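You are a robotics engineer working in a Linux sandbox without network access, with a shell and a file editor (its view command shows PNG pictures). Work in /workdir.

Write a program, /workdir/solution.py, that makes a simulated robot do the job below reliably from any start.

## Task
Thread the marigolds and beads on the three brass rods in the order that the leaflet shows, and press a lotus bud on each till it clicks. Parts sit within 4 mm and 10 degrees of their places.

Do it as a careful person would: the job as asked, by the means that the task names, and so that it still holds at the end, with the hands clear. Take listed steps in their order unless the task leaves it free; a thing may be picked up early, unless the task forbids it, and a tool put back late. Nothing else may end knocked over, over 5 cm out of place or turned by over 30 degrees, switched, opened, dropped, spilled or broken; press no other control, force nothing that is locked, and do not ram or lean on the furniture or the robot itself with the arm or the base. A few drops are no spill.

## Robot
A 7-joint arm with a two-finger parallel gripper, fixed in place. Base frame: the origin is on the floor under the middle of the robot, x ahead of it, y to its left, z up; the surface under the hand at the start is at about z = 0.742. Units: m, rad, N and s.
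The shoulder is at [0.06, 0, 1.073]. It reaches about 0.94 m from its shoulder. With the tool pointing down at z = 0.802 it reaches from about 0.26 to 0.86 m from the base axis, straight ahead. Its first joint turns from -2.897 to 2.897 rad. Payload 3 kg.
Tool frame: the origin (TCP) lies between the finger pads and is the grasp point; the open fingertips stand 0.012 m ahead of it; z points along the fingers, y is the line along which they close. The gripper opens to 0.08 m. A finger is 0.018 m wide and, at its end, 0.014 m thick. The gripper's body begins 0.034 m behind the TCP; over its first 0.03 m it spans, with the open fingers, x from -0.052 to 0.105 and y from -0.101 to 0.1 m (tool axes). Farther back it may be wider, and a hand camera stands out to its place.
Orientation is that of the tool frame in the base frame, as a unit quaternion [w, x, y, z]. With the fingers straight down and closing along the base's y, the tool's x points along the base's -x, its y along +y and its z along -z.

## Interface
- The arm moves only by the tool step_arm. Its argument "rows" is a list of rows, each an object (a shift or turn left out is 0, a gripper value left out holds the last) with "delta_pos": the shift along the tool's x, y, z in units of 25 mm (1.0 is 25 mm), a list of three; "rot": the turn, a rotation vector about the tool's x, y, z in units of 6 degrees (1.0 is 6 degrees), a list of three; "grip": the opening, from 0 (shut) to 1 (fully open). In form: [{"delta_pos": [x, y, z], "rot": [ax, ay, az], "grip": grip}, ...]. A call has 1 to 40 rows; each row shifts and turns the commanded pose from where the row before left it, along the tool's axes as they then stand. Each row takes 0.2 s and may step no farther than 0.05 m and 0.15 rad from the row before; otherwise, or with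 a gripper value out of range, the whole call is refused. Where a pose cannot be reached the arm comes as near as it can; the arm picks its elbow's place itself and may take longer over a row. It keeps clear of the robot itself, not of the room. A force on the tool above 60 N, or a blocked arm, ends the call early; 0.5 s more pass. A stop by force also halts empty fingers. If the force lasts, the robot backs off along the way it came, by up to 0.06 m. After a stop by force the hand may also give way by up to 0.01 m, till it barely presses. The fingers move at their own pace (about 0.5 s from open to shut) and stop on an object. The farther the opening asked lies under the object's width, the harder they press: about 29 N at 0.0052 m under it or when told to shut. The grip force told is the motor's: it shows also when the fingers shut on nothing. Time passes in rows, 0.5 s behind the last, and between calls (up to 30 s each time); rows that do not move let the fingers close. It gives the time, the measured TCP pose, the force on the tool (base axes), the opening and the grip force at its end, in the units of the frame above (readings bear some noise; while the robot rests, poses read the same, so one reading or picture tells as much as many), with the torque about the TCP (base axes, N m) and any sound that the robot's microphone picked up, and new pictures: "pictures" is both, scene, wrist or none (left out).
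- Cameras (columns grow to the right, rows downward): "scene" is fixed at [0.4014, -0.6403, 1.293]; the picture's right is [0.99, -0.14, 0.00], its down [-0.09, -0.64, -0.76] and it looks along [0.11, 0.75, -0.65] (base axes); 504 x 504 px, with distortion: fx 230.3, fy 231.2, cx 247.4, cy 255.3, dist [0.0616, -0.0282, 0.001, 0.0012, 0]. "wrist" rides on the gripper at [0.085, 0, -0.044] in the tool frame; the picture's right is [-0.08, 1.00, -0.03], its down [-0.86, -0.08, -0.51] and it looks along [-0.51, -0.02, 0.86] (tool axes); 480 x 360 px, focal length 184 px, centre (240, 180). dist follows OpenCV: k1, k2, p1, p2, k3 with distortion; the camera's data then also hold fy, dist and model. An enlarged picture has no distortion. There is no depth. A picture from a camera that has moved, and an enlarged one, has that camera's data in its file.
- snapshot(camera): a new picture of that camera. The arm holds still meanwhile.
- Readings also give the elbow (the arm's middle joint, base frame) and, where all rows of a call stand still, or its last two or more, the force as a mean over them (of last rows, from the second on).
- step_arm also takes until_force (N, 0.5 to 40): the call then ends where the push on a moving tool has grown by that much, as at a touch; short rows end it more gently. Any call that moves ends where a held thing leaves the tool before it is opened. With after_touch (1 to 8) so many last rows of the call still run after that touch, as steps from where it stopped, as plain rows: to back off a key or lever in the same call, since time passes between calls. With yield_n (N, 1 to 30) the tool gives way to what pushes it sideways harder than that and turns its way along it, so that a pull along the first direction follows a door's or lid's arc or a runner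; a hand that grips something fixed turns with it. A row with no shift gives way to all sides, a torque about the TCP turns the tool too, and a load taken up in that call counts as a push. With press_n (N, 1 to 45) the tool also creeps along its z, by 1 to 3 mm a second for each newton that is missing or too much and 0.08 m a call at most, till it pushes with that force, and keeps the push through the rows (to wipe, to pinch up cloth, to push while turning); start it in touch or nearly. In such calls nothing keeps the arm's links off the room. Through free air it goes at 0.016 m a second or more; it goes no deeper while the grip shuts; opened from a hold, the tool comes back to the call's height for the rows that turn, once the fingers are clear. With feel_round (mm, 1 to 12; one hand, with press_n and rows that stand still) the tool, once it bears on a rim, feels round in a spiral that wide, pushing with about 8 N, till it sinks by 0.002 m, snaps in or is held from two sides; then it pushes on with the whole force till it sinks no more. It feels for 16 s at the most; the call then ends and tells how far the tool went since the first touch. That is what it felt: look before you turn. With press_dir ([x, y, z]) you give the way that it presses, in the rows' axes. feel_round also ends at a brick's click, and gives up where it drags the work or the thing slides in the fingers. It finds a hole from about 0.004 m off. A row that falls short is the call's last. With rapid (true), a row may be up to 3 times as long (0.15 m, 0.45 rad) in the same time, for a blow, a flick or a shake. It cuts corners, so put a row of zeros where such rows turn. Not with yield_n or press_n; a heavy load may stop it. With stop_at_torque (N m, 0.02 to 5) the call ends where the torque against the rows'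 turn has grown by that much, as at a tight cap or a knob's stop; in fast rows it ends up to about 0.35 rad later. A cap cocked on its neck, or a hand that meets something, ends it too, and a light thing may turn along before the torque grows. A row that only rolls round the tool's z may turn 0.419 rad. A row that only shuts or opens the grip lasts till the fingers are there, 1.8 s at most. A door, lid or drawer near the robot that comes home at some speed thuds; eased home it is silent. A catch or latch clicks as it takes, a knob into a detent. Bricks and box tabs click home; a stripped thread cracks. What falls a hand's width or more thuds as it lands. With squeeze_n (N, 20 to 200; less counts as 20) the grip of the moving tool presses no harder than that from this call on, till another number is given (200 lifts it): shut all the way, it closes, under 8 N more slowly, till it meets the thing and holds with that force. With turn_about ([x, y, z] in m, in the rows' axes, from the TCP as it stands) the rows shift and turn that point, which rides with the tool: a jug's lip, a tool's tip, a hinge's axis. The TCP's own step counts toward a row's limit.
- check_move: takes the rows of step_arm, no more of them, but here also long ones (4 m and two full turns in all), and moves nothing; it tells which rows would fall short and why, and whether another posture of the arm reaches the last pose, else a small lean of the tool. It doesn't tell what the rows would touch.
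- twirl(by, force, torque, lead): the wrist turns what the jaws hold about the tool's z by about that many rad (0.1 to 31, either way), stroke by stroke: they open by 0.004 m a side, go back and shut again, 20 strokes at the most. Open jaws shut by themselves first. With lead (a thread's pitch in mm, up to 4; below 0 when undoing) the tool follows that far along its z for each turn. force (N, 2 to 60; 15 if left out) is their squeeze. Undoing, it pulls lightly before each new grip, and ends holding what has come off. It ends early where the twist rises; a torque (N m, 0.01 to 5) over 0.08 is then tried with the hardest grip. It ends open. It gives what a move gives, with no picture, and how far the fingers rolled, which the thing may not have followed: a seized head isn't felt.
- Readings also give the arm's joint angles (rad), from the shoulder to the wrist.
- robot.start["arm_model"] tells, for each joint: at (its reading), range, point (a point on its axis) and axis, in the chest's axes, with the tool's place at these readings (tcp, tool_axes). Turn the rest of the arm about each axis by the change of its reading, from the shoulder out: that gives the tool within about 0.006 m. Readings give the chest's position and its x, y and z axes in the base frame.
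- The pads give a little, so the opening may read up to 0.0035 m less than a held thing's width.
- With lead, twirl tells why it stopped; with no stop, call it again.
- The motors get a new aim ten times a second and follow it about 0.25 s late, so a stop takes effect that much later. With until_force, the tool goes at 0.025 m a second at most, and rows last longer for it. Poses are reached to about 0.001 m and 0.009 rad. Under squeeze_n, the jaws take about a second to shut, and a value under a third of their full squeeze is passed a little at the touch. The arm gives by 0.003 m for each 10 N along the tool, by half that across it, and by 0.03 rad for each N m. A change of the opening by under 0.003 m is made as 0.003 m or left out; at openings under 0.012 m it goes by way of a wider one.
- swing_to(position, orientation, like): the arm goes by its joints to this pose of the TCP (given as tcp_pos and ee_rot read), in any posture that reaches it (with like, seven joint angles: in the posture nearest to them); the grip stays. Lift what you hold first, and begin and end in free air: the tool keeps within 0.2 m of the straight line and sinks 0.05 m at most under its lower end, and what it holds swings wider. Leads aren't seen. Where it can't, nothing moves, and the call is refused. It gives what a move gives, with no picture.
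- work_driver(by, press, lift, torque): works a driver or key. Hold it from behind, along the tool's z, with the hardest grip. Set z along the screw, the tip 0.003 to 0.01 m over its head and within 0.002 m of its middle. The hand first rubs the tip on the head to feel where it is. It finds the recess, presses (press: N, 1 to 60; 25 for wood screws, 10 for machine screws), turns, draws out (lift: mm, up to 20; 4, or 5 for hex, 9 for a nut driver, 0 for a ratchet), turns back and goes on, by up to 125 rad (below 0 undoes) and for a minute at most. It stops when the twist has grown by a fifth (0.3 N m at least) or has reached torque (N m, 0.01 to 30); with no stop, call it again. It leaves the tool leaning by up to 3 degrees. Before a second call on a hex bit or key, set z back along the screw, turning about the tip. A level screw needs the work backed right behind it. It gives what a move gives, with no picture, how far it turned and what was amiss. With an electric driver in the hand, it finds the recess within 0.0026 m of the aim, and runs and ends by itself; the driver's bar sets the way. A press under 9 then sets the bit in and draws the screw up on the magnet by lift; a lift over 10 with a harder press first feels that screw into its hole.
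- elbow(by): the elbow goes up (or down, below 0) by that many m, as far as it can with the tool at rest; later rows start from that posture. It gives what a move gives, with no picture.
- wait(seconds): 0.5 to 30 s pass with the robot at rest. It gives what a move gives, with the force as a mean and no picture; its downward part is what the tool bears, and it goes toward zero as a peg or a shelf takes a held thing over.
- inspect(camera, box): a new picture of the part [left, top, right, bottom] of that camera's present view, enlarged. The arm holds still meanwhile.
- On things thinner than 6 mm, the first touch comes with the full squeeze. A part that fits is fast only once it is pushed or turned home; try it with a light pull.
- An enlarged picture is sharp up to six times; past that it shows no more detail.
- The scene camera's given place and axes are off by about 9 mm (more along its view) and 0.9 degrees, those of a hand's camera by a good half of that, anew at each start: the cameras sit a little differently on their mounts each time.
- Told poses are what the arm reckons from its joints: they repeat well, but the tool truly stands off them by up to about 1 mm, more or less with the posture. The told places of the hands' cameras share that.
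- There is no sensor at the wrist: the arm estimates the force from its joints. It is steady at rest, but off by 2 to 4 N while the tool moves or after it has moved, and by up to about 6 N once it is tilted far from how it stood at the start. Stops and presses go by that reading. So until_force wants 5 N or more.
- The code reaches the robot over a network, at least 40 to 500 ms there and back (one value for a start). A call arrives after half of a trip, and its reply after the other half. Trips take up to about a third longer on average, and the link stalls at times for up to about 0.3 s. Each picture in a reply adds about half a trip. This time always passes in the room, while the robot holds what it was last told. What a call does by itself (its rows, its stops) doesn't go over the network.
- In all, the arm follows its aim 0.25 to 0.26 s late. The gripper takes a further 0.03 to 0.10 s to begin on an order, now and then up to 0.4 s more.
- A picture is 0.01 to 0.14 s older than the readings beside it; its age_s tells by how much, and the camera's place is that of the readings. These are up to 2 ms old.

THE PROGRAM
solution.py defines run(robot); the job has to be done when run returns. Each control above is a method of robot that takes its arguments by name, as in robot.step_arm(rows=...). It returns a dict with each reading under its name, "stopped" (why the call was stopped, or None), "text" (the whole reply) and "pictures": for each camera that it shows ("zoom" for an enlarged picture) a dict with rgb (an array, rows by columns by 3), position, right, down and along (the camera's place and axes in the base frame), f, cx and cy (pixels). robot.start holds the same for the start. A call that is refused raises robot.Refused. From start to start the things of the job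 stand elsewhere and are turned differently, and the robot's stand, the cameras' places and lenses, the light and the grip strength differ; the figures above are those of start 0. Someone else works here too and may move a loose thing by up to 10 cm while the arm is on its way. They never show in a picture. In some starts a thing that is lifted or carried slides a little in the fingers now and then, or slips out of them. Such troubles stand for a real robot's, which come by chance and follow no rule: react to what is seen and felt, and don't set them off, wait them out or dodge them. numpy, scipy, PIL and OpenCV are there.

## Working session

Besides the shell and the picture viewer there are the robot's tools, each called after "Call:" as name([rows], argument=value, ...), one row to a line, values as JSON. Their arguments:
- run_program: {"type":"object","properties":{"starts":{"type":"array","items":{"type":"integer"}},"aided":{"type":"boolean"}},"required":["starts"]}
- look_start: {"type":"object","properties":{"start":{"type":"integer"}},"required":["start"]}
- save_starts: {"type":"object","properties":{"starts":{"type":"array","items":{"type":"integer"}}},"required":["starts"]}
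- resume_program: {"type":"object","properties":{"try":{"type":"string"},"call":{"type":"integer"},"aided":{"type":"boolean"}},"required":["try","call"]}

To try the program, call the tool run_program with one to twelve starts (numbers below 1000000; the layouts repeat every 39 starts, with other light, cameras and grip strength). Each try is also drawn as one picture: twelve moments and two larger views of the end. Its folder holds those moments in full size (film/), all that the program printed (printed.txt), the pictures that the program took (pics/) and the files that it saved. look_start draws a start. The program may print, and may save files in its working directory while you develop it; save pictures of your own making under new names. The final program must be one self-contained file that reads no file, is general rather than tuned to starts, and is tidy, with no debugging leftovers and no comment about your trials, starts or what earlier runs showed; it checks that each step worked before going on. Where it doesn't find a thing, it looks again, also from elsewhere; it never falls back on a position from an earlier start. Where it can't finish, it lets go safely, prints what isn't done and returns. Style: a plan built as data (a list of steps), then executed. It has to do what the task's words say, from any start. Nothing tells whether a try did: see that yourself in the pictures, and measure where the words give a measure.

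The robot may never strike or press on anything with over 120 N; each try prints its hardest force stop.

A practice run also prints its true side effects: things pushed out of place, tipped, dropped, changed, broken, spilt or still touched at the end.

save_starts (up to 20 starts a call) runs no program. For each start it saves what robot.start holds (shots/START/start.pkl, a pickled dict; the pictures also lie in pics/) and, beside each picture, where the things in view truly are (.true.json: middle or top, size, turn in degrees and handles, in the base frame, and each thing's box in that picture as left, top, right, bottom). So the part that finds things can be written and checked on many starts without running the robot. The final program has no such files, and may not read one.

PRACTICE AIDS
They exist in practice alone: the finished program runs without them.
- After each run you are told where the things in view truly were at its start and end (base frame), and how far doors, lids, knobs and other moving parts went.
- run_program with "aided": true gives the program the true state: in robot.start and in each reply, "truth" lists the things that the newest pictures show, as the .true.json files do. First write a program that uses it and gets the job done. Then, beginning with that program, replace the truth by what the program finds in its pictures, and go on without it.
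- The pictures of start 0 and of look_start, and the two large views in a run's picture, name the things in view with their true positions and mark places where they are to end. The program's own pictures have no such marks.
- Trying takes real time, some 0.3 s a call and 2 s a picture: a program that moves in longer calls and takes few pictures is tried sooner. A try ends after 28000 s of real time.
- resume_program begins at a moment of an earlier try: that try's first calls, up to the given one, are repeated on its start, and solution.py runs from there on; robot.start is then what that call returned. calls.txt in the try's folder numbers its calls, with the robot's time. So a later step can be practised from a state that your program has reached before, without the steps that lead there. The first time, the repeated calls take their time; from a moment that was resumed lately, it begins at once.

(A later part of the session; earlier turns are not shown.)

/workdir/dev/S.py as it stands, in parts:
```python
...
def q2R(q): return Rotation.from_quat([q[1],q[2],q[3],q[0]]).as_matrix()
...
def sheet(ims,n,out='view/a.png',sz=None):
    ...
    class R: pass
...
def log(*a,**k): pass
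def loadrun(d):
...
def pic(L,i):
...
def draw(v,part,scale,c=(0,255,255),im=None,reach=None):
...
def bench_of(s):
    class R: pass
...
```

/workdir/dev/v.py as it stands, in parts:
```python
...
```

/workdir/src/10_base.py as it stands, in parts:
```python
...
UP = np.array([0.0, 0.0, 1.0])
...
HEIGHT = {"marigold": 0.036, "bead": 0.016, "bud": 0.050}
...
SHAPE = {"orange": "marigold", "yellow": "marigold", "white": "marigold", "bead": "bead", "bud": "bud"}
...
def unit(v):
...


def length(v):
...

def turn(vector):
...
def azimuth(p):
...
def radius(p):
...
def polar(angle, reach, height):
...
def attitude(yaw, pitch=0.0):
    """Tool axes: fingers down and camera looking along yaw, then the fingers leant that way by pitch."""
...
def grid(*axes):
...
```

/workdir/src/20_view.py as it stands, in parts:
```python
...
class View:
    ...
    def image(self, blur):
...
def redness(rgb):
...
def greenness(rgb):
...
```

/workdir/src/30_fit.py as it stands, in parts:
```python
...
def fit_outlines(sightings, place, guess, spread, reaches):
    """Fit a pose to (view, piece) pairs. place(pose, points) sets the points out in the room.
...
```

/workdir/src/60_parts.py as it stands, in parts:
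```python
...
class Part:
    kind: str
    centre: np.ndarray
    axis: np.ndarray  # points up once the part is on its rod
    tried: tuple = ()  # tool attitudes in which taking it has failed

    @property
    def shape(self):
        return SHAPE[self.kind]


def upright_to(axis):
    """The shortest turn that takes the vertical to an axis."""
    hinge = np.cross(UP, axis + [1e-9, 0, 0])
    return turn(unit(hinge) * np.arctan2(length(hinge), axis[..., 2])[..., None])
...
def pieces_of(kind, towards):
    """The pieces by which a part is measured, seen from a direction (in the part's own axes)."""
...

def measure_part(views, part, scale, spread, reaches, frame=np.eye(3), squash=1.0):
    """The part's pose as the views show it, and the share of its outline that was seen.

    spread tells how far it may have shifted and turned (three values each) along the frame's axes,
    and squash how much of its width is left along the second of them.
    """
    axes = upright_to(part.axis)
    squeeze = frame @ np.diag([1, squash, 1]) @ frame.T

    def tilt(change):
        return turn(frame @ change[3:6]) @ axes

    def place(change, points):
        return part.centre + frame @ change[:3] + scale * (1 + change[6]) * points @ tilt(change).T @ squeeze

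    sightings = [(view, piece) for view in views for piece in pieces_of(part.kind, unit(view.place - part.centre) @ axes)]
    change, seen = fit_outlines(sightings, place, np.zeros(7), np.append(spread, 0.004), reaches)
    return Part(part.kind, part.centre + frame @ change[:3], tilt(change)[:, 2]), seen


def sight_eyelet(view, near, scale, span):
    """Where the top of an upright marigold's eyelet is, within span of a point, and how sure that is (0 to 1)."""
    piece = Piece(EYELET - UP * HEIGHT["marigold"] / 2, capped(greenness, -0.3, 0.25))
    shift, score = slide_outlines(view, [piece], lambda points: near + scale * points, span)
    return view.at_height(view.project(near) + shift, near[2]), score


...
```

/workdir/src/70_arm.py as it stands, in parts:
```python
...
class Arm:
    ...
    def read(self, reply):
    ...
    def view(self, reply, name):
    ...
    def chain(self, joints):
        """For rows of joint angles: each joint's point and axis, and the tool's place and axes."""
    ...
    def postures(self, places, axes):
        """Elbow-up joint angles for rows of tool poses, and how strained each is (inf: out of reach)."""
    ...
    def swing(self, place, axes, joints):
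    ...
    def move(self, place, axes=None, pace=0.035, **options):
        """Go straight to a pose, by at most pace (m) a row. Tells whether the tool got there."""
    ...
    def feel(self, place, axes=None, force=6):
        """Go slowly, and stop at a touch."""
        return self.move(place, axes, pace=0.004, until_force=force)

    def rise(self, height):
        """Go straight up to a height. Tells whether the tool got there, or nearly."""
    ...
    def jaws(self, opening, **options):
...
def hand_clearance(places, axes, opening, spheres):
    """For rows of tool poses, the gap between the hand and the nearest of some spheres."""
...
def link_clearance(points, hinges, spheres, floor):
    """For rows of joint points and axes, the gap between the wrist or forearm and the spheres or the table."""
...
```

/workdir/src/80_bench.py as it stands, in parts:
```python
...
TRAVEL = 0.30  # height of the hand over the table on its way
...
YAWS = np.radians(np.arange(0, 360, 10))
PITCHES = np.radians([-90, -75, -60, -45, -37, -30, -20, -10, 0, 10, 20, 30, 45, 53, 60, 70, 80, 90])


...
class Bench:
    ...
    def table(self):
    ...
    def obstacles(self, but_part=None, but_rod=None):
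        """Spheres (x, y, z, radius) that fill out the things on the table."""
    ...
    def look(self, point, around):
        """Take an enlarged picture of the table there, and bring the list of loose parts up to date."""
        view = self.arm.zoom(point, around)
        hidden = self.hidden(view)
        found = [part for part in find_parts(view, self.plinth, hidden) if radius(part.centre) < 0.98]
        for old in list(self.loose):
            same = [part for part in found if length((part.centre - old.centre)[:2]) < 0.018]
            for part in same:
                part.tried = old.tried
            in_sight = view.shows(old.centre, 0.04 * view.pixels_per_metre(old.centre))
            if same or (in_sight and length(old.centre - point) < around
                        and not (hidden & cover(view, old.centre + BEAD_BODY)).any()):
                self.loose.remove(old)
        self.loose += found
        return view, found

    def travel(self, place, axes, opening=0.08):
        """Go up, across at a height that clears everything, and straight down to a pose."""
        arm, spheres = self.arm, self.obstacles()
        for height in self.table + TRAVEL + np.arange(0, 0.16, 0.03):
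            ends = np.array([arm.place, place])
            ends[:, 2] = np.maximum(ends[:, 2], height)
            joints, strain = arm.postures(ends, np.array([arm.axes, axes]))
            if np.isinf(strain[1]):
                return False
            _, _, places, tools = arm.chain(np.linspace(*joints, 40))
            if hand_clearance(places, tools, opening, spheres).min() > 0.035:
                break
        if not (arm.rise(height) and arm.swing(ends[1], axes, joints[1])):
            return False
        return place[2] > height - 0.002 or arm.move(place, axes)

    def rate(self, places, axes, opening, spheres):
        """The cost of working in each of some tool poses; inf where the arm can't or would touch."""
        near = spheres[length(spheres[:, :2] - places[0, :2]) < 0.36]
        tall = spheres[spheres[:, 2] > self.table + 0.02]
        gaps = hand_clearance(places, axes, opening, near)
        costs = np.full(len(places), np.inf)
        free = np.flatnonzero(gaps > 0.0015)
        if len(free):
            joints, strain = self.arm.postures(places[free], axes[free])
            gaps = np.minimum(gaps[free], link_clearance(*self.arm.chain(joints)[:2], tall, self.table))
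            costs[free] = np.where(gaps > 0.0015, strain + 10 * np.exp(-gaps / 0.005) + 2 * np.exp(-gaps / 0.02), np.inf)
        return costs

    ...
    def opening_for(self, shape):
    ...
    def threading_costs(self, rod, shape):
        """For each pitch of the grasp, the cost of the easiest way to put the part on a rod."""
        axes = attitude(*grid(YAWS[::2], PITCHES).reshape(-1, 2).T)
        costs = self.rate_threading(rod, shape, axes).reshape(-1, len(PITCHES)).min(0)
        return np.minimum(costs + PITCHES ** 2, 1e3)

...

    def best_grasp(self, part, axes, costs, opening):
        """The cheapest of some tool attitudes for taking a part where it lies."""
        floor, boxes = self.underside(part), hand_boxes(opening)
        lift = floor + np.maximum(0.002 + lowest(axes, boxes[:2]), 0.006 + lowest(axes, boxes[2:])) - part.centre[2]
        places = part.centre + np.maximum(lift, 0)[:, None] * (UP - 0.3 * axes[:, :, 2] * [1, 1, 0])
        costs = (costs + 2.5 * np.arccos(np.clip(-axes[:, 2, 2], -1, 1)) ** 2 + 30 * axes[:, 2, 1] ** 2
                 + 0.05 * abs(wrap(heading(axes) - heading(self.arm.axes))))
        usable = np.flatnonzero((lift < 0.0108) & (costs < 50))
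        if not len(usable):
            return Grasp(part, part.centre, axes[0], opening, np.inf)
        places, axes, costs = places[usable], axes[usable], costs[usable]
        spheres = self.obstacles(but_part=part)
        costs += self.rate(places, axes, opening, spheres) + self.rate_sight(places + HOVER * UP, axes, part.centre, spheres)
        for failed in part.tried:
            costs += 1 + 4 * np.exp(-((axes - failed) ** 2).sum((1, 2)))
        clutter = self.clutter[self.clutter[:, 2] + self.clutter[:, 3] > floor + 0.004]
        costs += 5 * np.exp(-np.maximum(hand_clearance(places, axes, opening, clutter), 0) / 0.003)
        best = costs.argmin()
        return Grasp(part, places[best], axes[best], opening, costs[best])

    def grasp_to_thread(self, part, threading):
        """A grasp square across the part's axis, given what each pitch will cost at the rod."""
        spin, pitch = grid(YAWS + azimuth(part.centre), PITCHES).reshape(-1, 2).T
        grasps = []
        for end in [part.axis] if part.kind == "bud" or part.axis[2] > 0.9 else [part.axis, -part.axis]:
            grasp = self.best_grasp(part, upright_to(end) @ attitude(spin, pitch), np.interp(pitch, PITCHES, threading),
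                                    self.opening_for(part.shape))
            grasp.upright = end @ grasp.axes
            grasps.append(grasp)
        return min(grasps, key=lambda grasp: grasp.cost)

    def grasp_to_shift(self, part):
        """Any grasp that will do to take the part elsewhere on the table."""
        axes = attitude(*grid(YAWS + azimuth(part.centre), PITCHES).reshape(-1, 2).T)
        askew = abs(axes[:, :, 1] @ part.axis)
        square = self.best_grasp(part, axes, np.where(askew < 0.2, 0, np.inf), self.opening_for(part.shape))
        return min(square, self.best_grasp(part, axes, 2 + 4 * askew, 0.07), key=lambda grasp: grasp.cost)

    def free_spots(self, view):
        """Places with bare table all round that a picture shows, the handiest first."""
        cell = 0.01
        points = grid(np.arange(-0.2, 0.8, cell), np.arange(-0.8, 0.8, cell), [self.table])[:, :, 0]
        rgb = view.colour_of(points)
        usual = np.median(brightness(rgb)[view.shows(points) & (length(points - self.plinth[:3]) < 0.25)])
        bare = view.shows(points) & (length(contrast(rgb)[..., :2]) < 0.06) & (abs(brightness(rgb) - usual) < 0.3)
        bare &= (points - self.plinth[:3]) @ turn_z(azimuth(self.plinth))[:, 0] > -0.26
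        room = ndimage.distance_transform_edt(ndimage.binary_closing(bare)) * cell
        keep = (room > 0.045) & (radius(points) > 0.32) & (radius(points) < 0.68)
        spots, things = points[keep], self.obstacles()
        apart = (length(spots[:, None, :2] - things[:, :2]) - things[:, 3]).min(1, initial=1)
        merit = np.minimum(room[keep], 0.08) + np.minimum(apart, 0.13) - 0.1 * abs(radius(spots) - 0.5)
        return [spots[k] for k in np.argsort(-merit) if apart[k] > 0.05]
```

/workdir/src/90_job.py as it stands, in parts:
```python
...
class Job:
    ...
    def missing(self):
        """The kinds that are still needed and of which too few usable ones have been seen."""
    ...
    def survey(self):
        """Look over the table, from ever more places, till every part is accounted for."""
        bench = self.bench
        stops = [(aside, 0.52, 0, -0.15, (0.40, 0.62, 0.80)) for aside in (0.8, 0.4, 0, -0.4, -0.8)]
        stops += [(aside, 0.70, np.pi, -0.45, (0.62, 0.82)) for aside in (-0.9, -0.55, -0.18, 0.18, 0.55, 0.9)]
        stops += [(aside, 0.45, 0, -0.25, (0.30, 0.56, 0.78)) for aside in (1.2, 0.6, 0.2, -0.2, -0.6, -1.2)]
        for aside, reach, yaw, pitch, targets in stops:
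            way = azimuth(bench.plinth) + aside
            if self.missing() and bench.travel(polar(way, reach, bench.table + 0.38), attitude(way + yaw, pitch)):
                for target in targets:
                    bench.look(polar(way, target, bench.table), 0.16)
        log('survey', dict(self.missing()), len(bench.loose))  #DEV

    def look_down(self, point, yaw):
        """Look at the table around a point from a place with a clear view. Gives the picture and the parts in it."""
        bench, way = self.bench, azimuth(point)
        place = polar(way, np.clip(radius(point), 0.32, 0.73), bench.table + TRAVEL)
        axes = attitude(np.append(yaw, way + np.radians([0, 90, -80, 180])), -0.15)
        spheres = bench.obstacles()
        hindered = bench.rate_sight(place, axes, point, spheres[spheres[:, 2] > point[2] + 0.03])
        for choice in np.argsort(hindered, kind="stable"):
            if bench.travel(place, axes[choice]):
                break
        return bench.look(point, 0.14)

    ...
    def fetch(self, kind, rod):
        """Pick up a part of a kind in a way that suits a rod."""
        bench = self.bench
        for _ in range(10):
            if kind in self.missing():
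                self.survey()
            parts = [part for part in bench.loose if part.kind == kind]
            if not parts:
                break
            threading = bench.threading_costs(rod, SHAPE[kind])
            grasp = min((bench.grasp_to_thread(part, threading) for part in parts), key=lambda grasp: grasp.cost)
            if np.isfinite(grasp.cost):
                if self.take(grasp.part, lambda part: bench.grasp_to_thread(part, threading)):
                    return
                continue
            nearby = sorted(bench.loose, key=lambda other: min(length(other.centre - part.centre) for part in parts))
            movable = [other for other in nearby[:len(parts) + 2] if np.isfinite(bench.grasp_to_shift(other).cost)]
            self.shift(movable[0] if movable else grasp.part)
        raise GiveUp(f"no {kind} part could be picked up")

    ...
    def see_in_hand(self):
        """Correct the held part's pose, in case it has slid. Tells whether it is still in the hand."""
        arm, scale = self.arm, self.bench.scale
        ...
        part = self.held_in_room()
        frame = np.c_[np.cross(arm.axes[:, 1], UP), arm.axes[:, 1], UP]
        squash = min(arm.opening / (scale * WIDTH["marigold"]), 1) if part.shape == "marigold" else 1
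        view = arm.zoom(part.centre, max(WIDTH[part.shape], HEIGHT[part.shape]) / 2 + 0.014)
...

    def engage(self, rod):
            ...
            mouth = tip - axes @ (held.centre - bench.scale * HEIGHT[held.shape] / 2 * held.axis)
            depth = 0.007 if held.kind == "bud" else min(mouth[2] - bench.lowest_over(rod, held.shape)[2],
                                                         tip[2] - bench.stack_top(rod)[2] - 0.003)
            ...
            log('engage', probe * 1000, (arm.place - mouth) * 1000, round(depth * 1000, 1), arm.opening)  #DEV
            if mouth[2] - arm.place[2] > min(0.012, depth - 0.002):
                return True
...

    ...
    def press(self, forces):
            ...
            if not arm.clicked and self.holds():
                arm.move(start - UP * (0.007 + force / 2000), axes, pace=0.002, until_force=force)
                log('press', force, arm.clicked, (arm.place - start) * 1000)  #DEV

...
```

```bash
cd /workdir && sed -n '/STEP (.cap., 1/,$p' runs/014_start2/log.txt | grep -v stopped| cut -c1-150; for s in 6 8 21; do sed -n '/STEP (.cap., 1/,$p' runs/014_start$s/log.txt | grep -E 'grasp|lifted|thread|tip|in hand|engage' | cut -c1-150; done; python dev/v.py 014_start2 415 421 425 430 445 454
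```

```text
403 566s STEP ('cap', 1)
406 571s measure bud 0.005 0.29 [0.6307, 0.4493, 0.7627] [-0.5584, -0.8296, -0.0057] ERR [-1.3, -2.7, -0.3] tilt 90
406 571s grasp 12.2 [202.0, -0.0] 0.723
410 576s measure bud 0.007 0.66 [0.6324, 0.4522, 0.7623] [-0.5942, -0.8042, -0.0125] ERR [0.4, 0.2, -0.7] tilt 90
413 580s measure bud 0.004 0.7 [0.6325, 0.4524, 0.7625] [-0.6012, -0.7991, -0.0057] ERR [0.5, 0.4, -0.5] tilt 90
414 581s closed in [0.7012, -0.0467, 0.4266]
416 584s lifted 0.0273 [-0.3, 0.0, 7.0] [-0.9935, -0.1103, 0.0278]
416 584s thread 4.0 37.0
420 592s eyelet 0.82 [-0.5404, 0.6002, 0.0]
420 592s tip 1 0.93 [-0.4763, 0.0408, 0.0]
425 600s in hand 0.3 [-1.4, -1.5, 0.4] [-0.0031, 0.0313, -0.0048] ERR [1.6, 0.6, 0.5] tilt 0
428 604s engage [0.0, 0.0] [-0.2513, 0.4712, -0.664] 7.0 0.027
430 605s in hand 0.32 [-0.1448, -0.847, 0.4479] [-0.0017, 0.0229, -0.0066] ERR [1.7, 1.2, 0.7] tilt 3
433 609s engage [2.4, 0.0] [1.2, -0.4, -2.8] 7.0 0.027
435 610s in hand 0.62 [1.1957, 1.1088, -1.122] [-0.0007, 0.0146, -0.0009] ERR [0.8, -0.0, 0.0] tilt 1
438 614s engage [-2.4, 0.0] [0.9, 1.2, -4.8] 7.0 0.0267
440 615s in hand 0.64 [0.6713, 0.1745, -0.2308] [-0.0007, 0.0236, -0.0033] ERR [0.6, 0.4, -0.7] tilt 1
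443 619s engage [0.0, 2.4] [-0.1623, 0.4014, -0.7209] 7.0 0.0267
445 620s in hand 0.62 [-0.3514, 0.3153, -0.3734] [-0.0002, 0.0139, -0.0002] ERR [0.0, 0.0, -0.9] tilt 1
448 625s engage [0.0, -2.4] [-0.6, -0.0, -7.2] 7.0 0.0267
449 627s press 14 False [0.0, -0.2, -3.7]
450 629s press 22 False [0.0, -0.1, -3.8]
451 632s press 30 True [-0.6, -0.2, -5.2]
454 635s sits 1.0 ERR [-0.8, 0.4, -1.9] tilt 0
426 505s grasp 3.5 [95.0, 15.0] 0.498
436 516s lifted 0.0295 [0.0, -0.0, 3.3] [0.9671, -0.0008, -0.2544]
436 516s thread 1.3 46.0
440 521s tip 1 0.91 [-0.3804, -0.7441, 0.0]
445 526s in hand 0.48 [1.4, -0.1, -0.4] [-0.0001, -0.0008, -0.0004] ERR [-0.2, -0.0, 1.8] tilt 0
448 529s engage [0.0, 0.0] [0.2, -0.0, -7.3] 7.0 0.0295
445 509s grasp 3.8 [92.0, 31.0] 0.633
455 520s lifted 0.0293 [0.5, -0.0, 2.9] [0.8642, 0.0025, -0.5031]
455 520s thread 1.6 12.0
459 526s tip 1 0.68 [0.1876, 0.9311, 0.0]
464 531s in hand 0.56 [2.5, -0.2, -1.6] [0.0001, 0.001, 0.0002] ERR [-1.0, -0.3, 2.4] tilt 1
467 534s engage [0.0, 0.0] [-0.3, -0.3, -6.5] 7.0 0.0293
438 657s grasp 10.8 [-38.0, -0.0] 0.73
448 672s lifted 0.0261 [-0.4, -0.0, 5.7] [-0.999, -0.0448, -0.0062]
448 672s thread 3.6 18.0
452 678s tip 1 0.88 [-0.0644, 0.2227, 0.0]
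457 686s in hand 0.53 [-0.2821, -0.7081, -0.3542] [-0.0008, 0.0295, -0.0056] ERR [0.1, 0.0, -0.5] tilt 1
460 691s engage [0.0, 0.0] [-0.3, -0.4, -6.8] 7.0 0.0261Traceback (most recent call last):
  File "/workdir/dev/v.py", line 5, in <module>
    i,*k=a.split(':'); v=pic(L,int(i)-1); im=v.raw.copy()
                         ~~~^^^^^^^^^^^^
  File "/workdir/dev/S.py", line 40, in pic
    n,k,e=L['calls'][i]; name,p=next(iter(e['pictures'].items())); p=dict(p,rgb=cv2.imdecode(p['rgb'],1))
                                ~~~~^^^^^^^^^^^^^^^^^^^^^^^^^^^^^
StopIteration
```

```bash
cd /workdir && cat > dev/u11.py <<'E'
from S import *
ims=[]
for run,i,c,a in(('014_start2',425,[-.3,0,7],[-0.9935,-0.1103,0.0278]),('014_start2',425,[-.3,0,7],[-1,0,0.0278]),('014_start6',445,[0,0,3.3],[.9671,0,-.2544]),('014_start8',464,[.5,0,2.9],[.8642,0,-.5031]),('014_start21',457,[-.4,0,5.7],[-1,0,0])):
    L=loadrun(run); v=pic(L,i-1); R=q2R(v.o['ee_rot']); s=L['survey']['plinth'][4]
    p=Part('bud',v.o['tcp_pos']+R@c/1000,unit(R@a)); frame=np.c_[np.cross(R[:,1],UP),R[:,1],UP]
    q,seen=measure_part([v],p,s,[0.001,0.0007,0.004,0.02,0.02,0.001],(.008,.003,.0012),frame)
    print(seen,(q.centre-p.centre)@R*1000,(q.axis-p.axis)@R)
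    ims.append(draw(v,q,s,reach=.0012))
L=loadrun('014_start2'); ims.append(pic(L,405).raw)
sheet(ims,3)
E
python dev/u11.py
```

```text
0.4473684210526316 [-1.293  -1.5747  0.2302] [-0.0032  0.0326 -0.0045]
0.5526315789473685 [-0.1001  0.04   -0.3612] [0.0001 0.0107 0.0013]
0.5 [ 1.6397 -0.1979 -0.6989] [-0.      0.0019 -0.    ]
0.6666666666666666 [ 2.1879  0.0704 -1.4918] [ 0.0002 -0.0001  0.0004]
0.5789473684210527 [-0.0678 -0.1508 -0.3016] [ 0.0001  0.0137 -0.0038]
```

View /workdir/view/a.png

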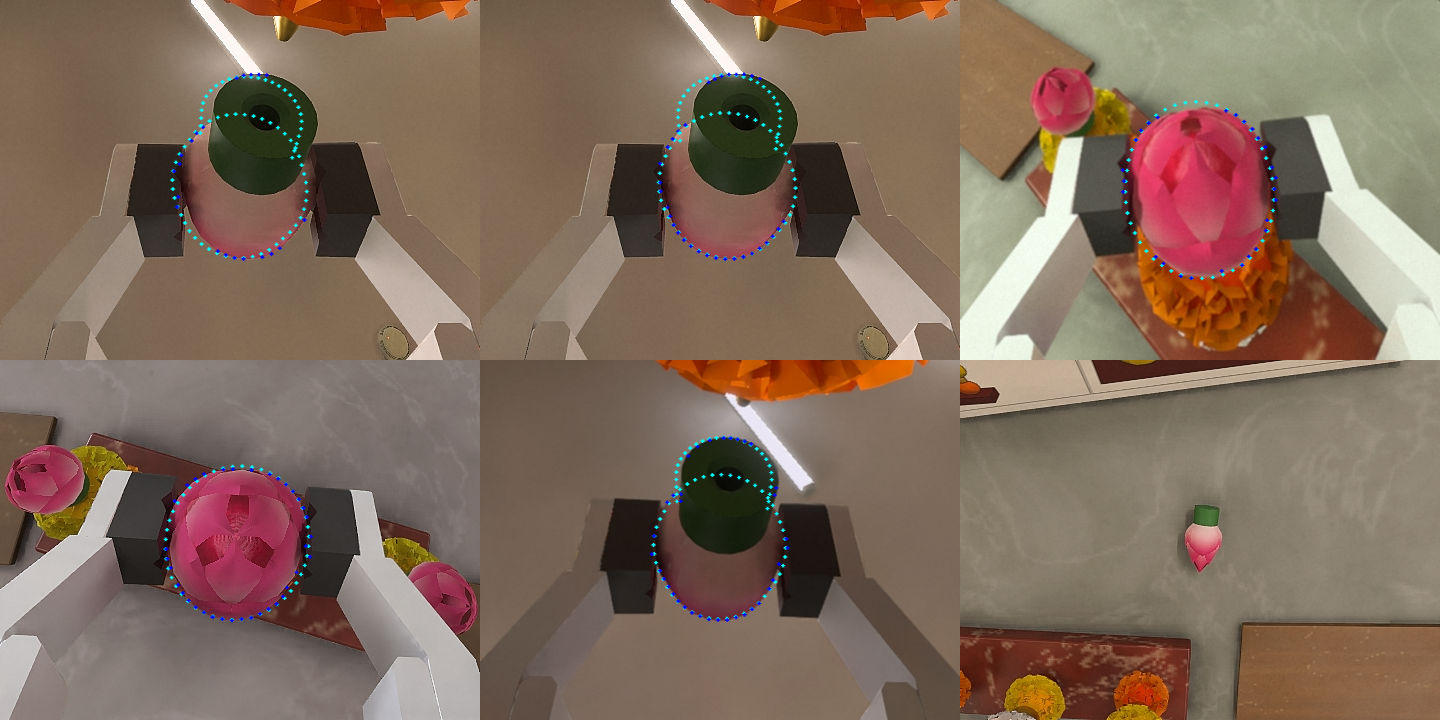

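```bash
cd /workdir && cat > dev/u12.py <<'E'
from S import *
L=loadrun('014_start2'); v=pic(L,424); print(v.white, v.raw[100,280],v.raw[160,260],v.raw[60,150])
im=v.image(1); R=q2R(v.o['ee_rot']); s=L['survey']['plinth'][4]
p=Part('bud',v.o['tcp_pos']+R@[-.3,0,7]/1000,unit(R@[-0.9935,-0.1103,0.0278]))
sheet([draw(v,p,s,reach=.008),greenness(im)*2+.5,redness(im)*2+.3],3)
E
python dev/u12.py
```

```text
[1.1027 1.0224 0.8749] [32 41 18] [34 45 25] [126 105  86]
```

View /workdir/view/a.png

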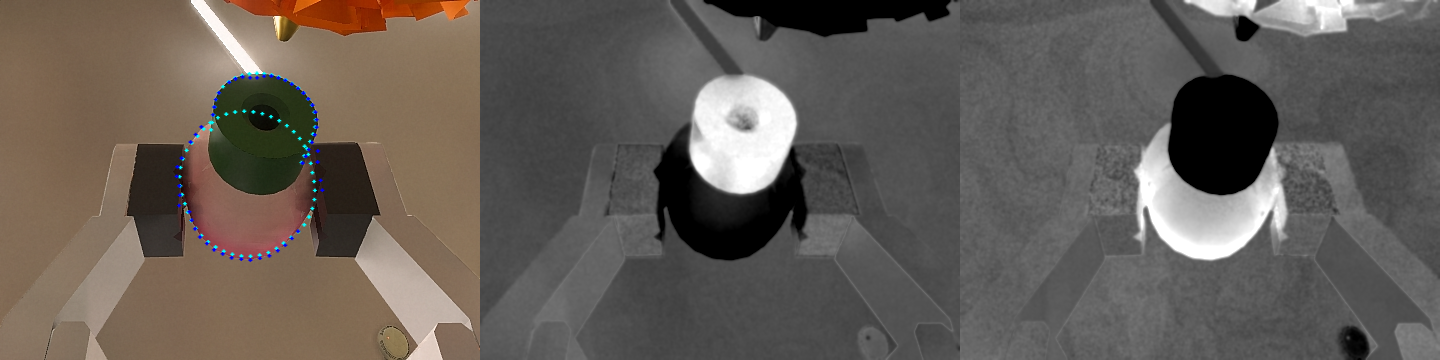

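```bash
cd /workdir && python - <<'E'
s=open('src/60_parts.py').read()
s=s.replace('''    tried: tuple = ()  # tool attitudes in which taking it has failed
''','''    tried: tuple = ()  # tool attitudes in which taking it has failed
    eyes: tuple = ()  # places from which the camera has seen it there
''')
s=s.replace('''        return SHAPE[self.kind]
''','''        return SHAPE[self.kind]

    @property
    def confirmed(self):
        return any(length(eye - self.eyes[0]) > 0.06 for eye in self.eyes)
''',1)
a=s.index('def measure_part'); b=s.index('def sight_eyelet')
s=s[:a]+'''def measure_part(views, part, scale, spread, reaches, frame=np.eye(3), squash=None):
    """The part's pose as the views show it, and the share of its outline that was seen.

    spread tells how far it may have shifted and turned (three values each) along the frame's axes.
    For a gripped part, squash tells about how much of its width is left along the second of them.
    """
    axes = upright_to(part.axis)

    def tilt(change):
        return turn(frame @ change[3:6]) @ axes

    def place(change, points):
        size = scale * (1 + change[6]) * frame * [1, change[7], 1] @ frame.T
        return part.centre + frame @ change[:3] + points @ tilt(change).T @ size

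    sightings = [(view, piece) for view in views for piece in pieces_of(part.kind, unit(view.place - part.centre) @ axes)]
    change, seen = fit_outlines(sightings, place, np.append(np.zeros(7), squash or 1),
                                np.append(spread, [0.004, 0.03 if squash else 0.001]), reaches)
    return Part(part.kind, part.centre + frame @ change[:3], tilt(change)[:, 2]), seen


'''+s[b:]
open('src/60_parts.py','w').write(s)

s=open('src/80_bench.py').read()
s=s.replace('''        for old in list(self.loose):
            same = [part for part in found if length((part.centre - old.centre)[:2]) < 0.018]
            for part in same:
                part.tried = old.tried
''','''        for part in found:
            part.eyes = (view.place,)
        for old in list(self.loose):
            same = [part for part in found if length((part.centre - old.centre)[:2]) < 0.018]
            for part in same:
                part.tried, part.eyes = old.tried, part.eyes + old.eyes * (part.kind == old.kind)
''')
a=s.index('    def travel('); b=s.index('    def rate(')
s=s[:a]+'''    def travel(self, place, axes):
        """Go up, across at a height that clears everything, and straight down to a pose."""
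        arm, spheres = self.arm, self.obstacles()
        for height in self.table + TRAVEL + np.arange(0, 0.16, 0.03):
            ends = np.array([arm.place, place])
            ends[:, 2] = np.maximum(ends[:, 2], height)
            joints, strain = arm.postures(ends, np.array([arm.axes, axes]))
            if np.isinf(strain[1]):
                return False
            _, _, places, tools = arm.chain(np.linspace(*joints, 40))
            if hand_clearance(places, tools, 0.08, spheres).min() > 0.035:
                break
        if not (arm.rise(height) and arm.swing(ends[1], axes, joints[1])):
            return False
        way_down = np.linspace(ends[1], place, 30)
        points, hinges, _, _ = arm.chain(arm.postures(way_down, np.tile(axes, (30, 1, 1)))[0])
        tight = ((hand_clearance(way_down, axes, arm.opening, spheres) < 0.008)
                 | (link_clearance(points, hinges, spheres, self.table) < 0.02))
        if tight.any():
            log('TIGHT', tight.sum())  #DEV
            return arm.move(way_down[max(tight.argmax() - 2, 0)], axes) and arm.feel(place, axes)
        return place[2] > height - 0.002 or arm.move(place, axes)

'''+s[b:]
a=s.index('    def grasp_to_thread('); b=s.index('    def free_spots(')
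s=s[:a]+'''    def grasp_to_thread(self, part, threading):
        """A grasp across the part's axis, given what each pitch will cost at the rod."""
        grasps = []
        for angles in (COARSE_GRASPS, FINE_GRASPS):
            spin, pitch, skew = angles.T
            axes = attitude(spin + azimuth(part.centre), pitch) @ turn(np.outer(skew, [1, 0, 0]))
            costs = np.interp(pitch, PITCHES, threading) + 10 * abs(skew)
            for end in [part.axis] if part.kind == "bud" or part.axis[2] > 0.9 else [part.axis, -part.axis]:
                grasps.append(self.best_grasp(part, upright_to(end) @ axes, costs))
                grasps[-1].upright = end @ grasps[-1].axes
            best = min(grasps, key=lambda grasp: grasp.cost)
            if best.cost < 5:
                break
        return best

    def grasp_to_shift(self, part):
        """A grasp that will do to take the part elsewhere on the table."""
        return self.grasp_to_thread(part, np.zeros(len(PITCHES)))

'''+s[b:]
s=s.replace('''    def best_grasp(self, part, axes, costs, opening):
        """The cheapest of some tool attitudes for taking a part where it lies."""
''','''    def best_grasp(self, part, axes, costs):
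        """The cheapest of some tool attitudes for taking a part where it lies."""
        opening = self.opening_for(part.shape)
''')
s=s.replace('''PITCHES = np.radians([-90, -75, -60, -45, -37, -30, -20, -10, 0, 10, 20, 30, 45, 53, 60, 70, 80, 90])
''','''PITCHES = np.radians(np.arange(-140, 141, 10))
# Attitudes of the tool on an upright part: spin about it, pitch along it, and skew of the jaws.
COARSE_GRASPS = grid(YAWS, PITCHES, [0]).reshape(-1, 3)
FINE_GRASPS = np.radians(grid(np.arange(0, 360, 4), np.arange(-140, 141, 5), [-6, 0, 6]).reshape(-1, 3))
''')
s=s.replace('''        return np.minimum(costs + PITCHES ** 2, 1e3)''','''        return np.where(abs(PITCHES) < 1.75, np.minimum(costs + PITCHES ** 2, 1e3), 1e3)''')
s=s.replace('''        usable = np.flatnonzero((lift < 0.0108) & (costs < 50))''','''        costs += (np.maximum(lift - 0.004, 0) / 0.005) ** 2
        usable = np.flatnonzero((lift < 0.0108) & (costs < 20))''')
s=s.replace('''        near = spheres[length(spheres[:, :2] - places[0, :2]) < 0.36]''','''        near = spheres[length(spheres[:, :3] - places[0]) < 0.32]''')
open('src/80_bench.py','w').write(s)

s=open('src/70_arm.py').read()
s=s.replace('''        """Go slowly, and stop at a touch."""
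        return self.move(place, axes, pace=0.004, until_force=force)
''','''        """Go slowly, and stop at a touch."""
        return self.move(place, axes, pace=0.0045, until_force=force)
''')
open('src/70_arm.py','w').write(s)

s=open('src/90_job.py').read()
s=s.replace('''        frame = np.c_[np.cross(arm.axes[:, 1], UP), arm.axes[:, 1], UP]
''','''        ahead = unit(np.cross(arm.axes[:, 1], UP))
        frame = np.c_[ahead, arm.axes[:, 1], np.cross(ahead, arm.axes[:, 1])]
''')
s=s.replace('''            way = azimuth(bench.plinth) + aside
            if self.missing() and bench.travel(polar(way, reach, bench.table + 0.38), attitude(way + yaw, pitch)):
                for target in targets:
                    bench.look(polar(way, target, bench.table), 0.16)
        log('survey', dict(self.missing()), len(bench.loose))  #DEV
''','''            way = azimuth(bench.plinth) + aside
            if self.missing() and bench.travel(polar(way, reach, bench.table + 0.38), attitude(way + yaw, pitch)):
                for target in targets:
                    bench.look(polar(way, target, bench.table), 0.16)
                if not self.missing():
                    self.confirm()
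        log('survey', dict(self.missing()), len(bench.loose))  #DEV

    def confirm(self):
        """Take a second look, from above, at the parts that have been seen from one place only."""
        bench = self.bench
        for part in sorted(bench.loose, key=lambda part: length(part.centre - self.arm.place)):
            if part in bench.loose and not part.confirmed:
                self.look_down(part.centre, azimuth(part.centre))
                log('confirm', part.kind, part.centre, part not in bench.loose)  #DEV
                bench.loose = [other for other in bench.loose if other is not part]
''')
s=s.replace('''            depth = 0.007 if held.kind == "bud" else''','''            depth = 0.009 if held.kind == "bud" else''').replace("min(0.012, depth - 0.002)","min(0.012, depth - 0.0025)").replace("(0.007 + force / 2000)","(0.005 + force / 2000)")
s=s.replace('''            movable = [other for other in nearby[:len(parts) + 2] if np.isfinite(bench.grasp_to_shift(other).cost)]''','''            movable = [other for other in nearby[:len(parts) + 2] if np.isfinite(bench.grasp_to_shift(other).cost)
                       and min(length(other.centre - part.centre) for part in parts) < 0.1]''')
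open('src/90_job.py','w').write(s)
E
cat > dev/u13.py <<'E'
from S import *
for s in map(int,sys.argv[1:]):
    b=bench_of(s); t=time.time(); th={sh:b.threading_costs(1,sh) for sh in HEIGHT}; t1=time.time()-t
    now=[b.grasp_to_thread(p,th[p.shape]).cost for p in b.loose]; t2=time.time()-t
    loose=b.loose; b.loose=[]; b.stacks=[st+['bud'] for st in b.order]
    later=[b.grasp_to_thread(p,th[p.shape]).cost for p in loose]; b.loose=loose; b.stacks=[[],[],[]]
    print(s,round(t1,1),round(t2,1),[(p.kind,round(radius(p.centre),2).item(),round(float(n),1),round(float(l),1),round(float(b.grasp_to_shift(p).cost),1)) for p,n,l in zip(loose,now,later) if max(n,l)>5])
E
python dev/u13.py 1 2 6 7 8 14 21; grep -h 'in hand' runs/014_*/log.txt | python -c "
import sys,re,numpy as np
for l in sys.stdin:
    v=eval(re.search(r'\[.*?\]',l).group(0))
    if np.abs(v).max()>2.5: print(l[:130].strip())
"
```

```text
1 0.3 1.3 [('bead', 0.76, 10.8, inf, 10.7), ('bead', 0.77, 5.3, 9.6, 5.3)]
2 0.2 1.4 [('bud', 0.73, 4.7, 6.3, 1.2), ('bead', 0.88, 6.4, 5.6, 5.9)]
6 0.2 2.1 [('bead', 0.9, inf, inf, inf), ('bead', 0.95, inf, inf, inf), ('bud', 0.85, 11.3, 10.4, 4.5), ('bead', 0.66, 6.3, 0.6, 5.9)]
7 0.2 0.8 []
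8 0.3 1.0 [('bead', 0.53, 6.8, 1.0, 6.5), ('bead', 0.56, 12.1, 0.7, 11.8)]
14 0.2 1.7 [('bud', 0.81, 9.6, 13.0, 4.7), ('bead', 0.87, 6.4, 4.9, 5.8), ('bead', 0.86, 8.0, 9.2, 7.7)]
21 0.2 2.2 [('yellow', 0.88, 5.2, 5.0, 4.6), ('bud', 0.73, 6.9, 7.3, 4.2), ('bead', 0.62, 7.1, 0.6, 7.0)]
351 394s in hand 0.85 [-0.5, -0.0, 4.0] [-0.0173, 0.0036, 0.0065] ERR [-0.2, 0.3, -1.1] tilt 1
```

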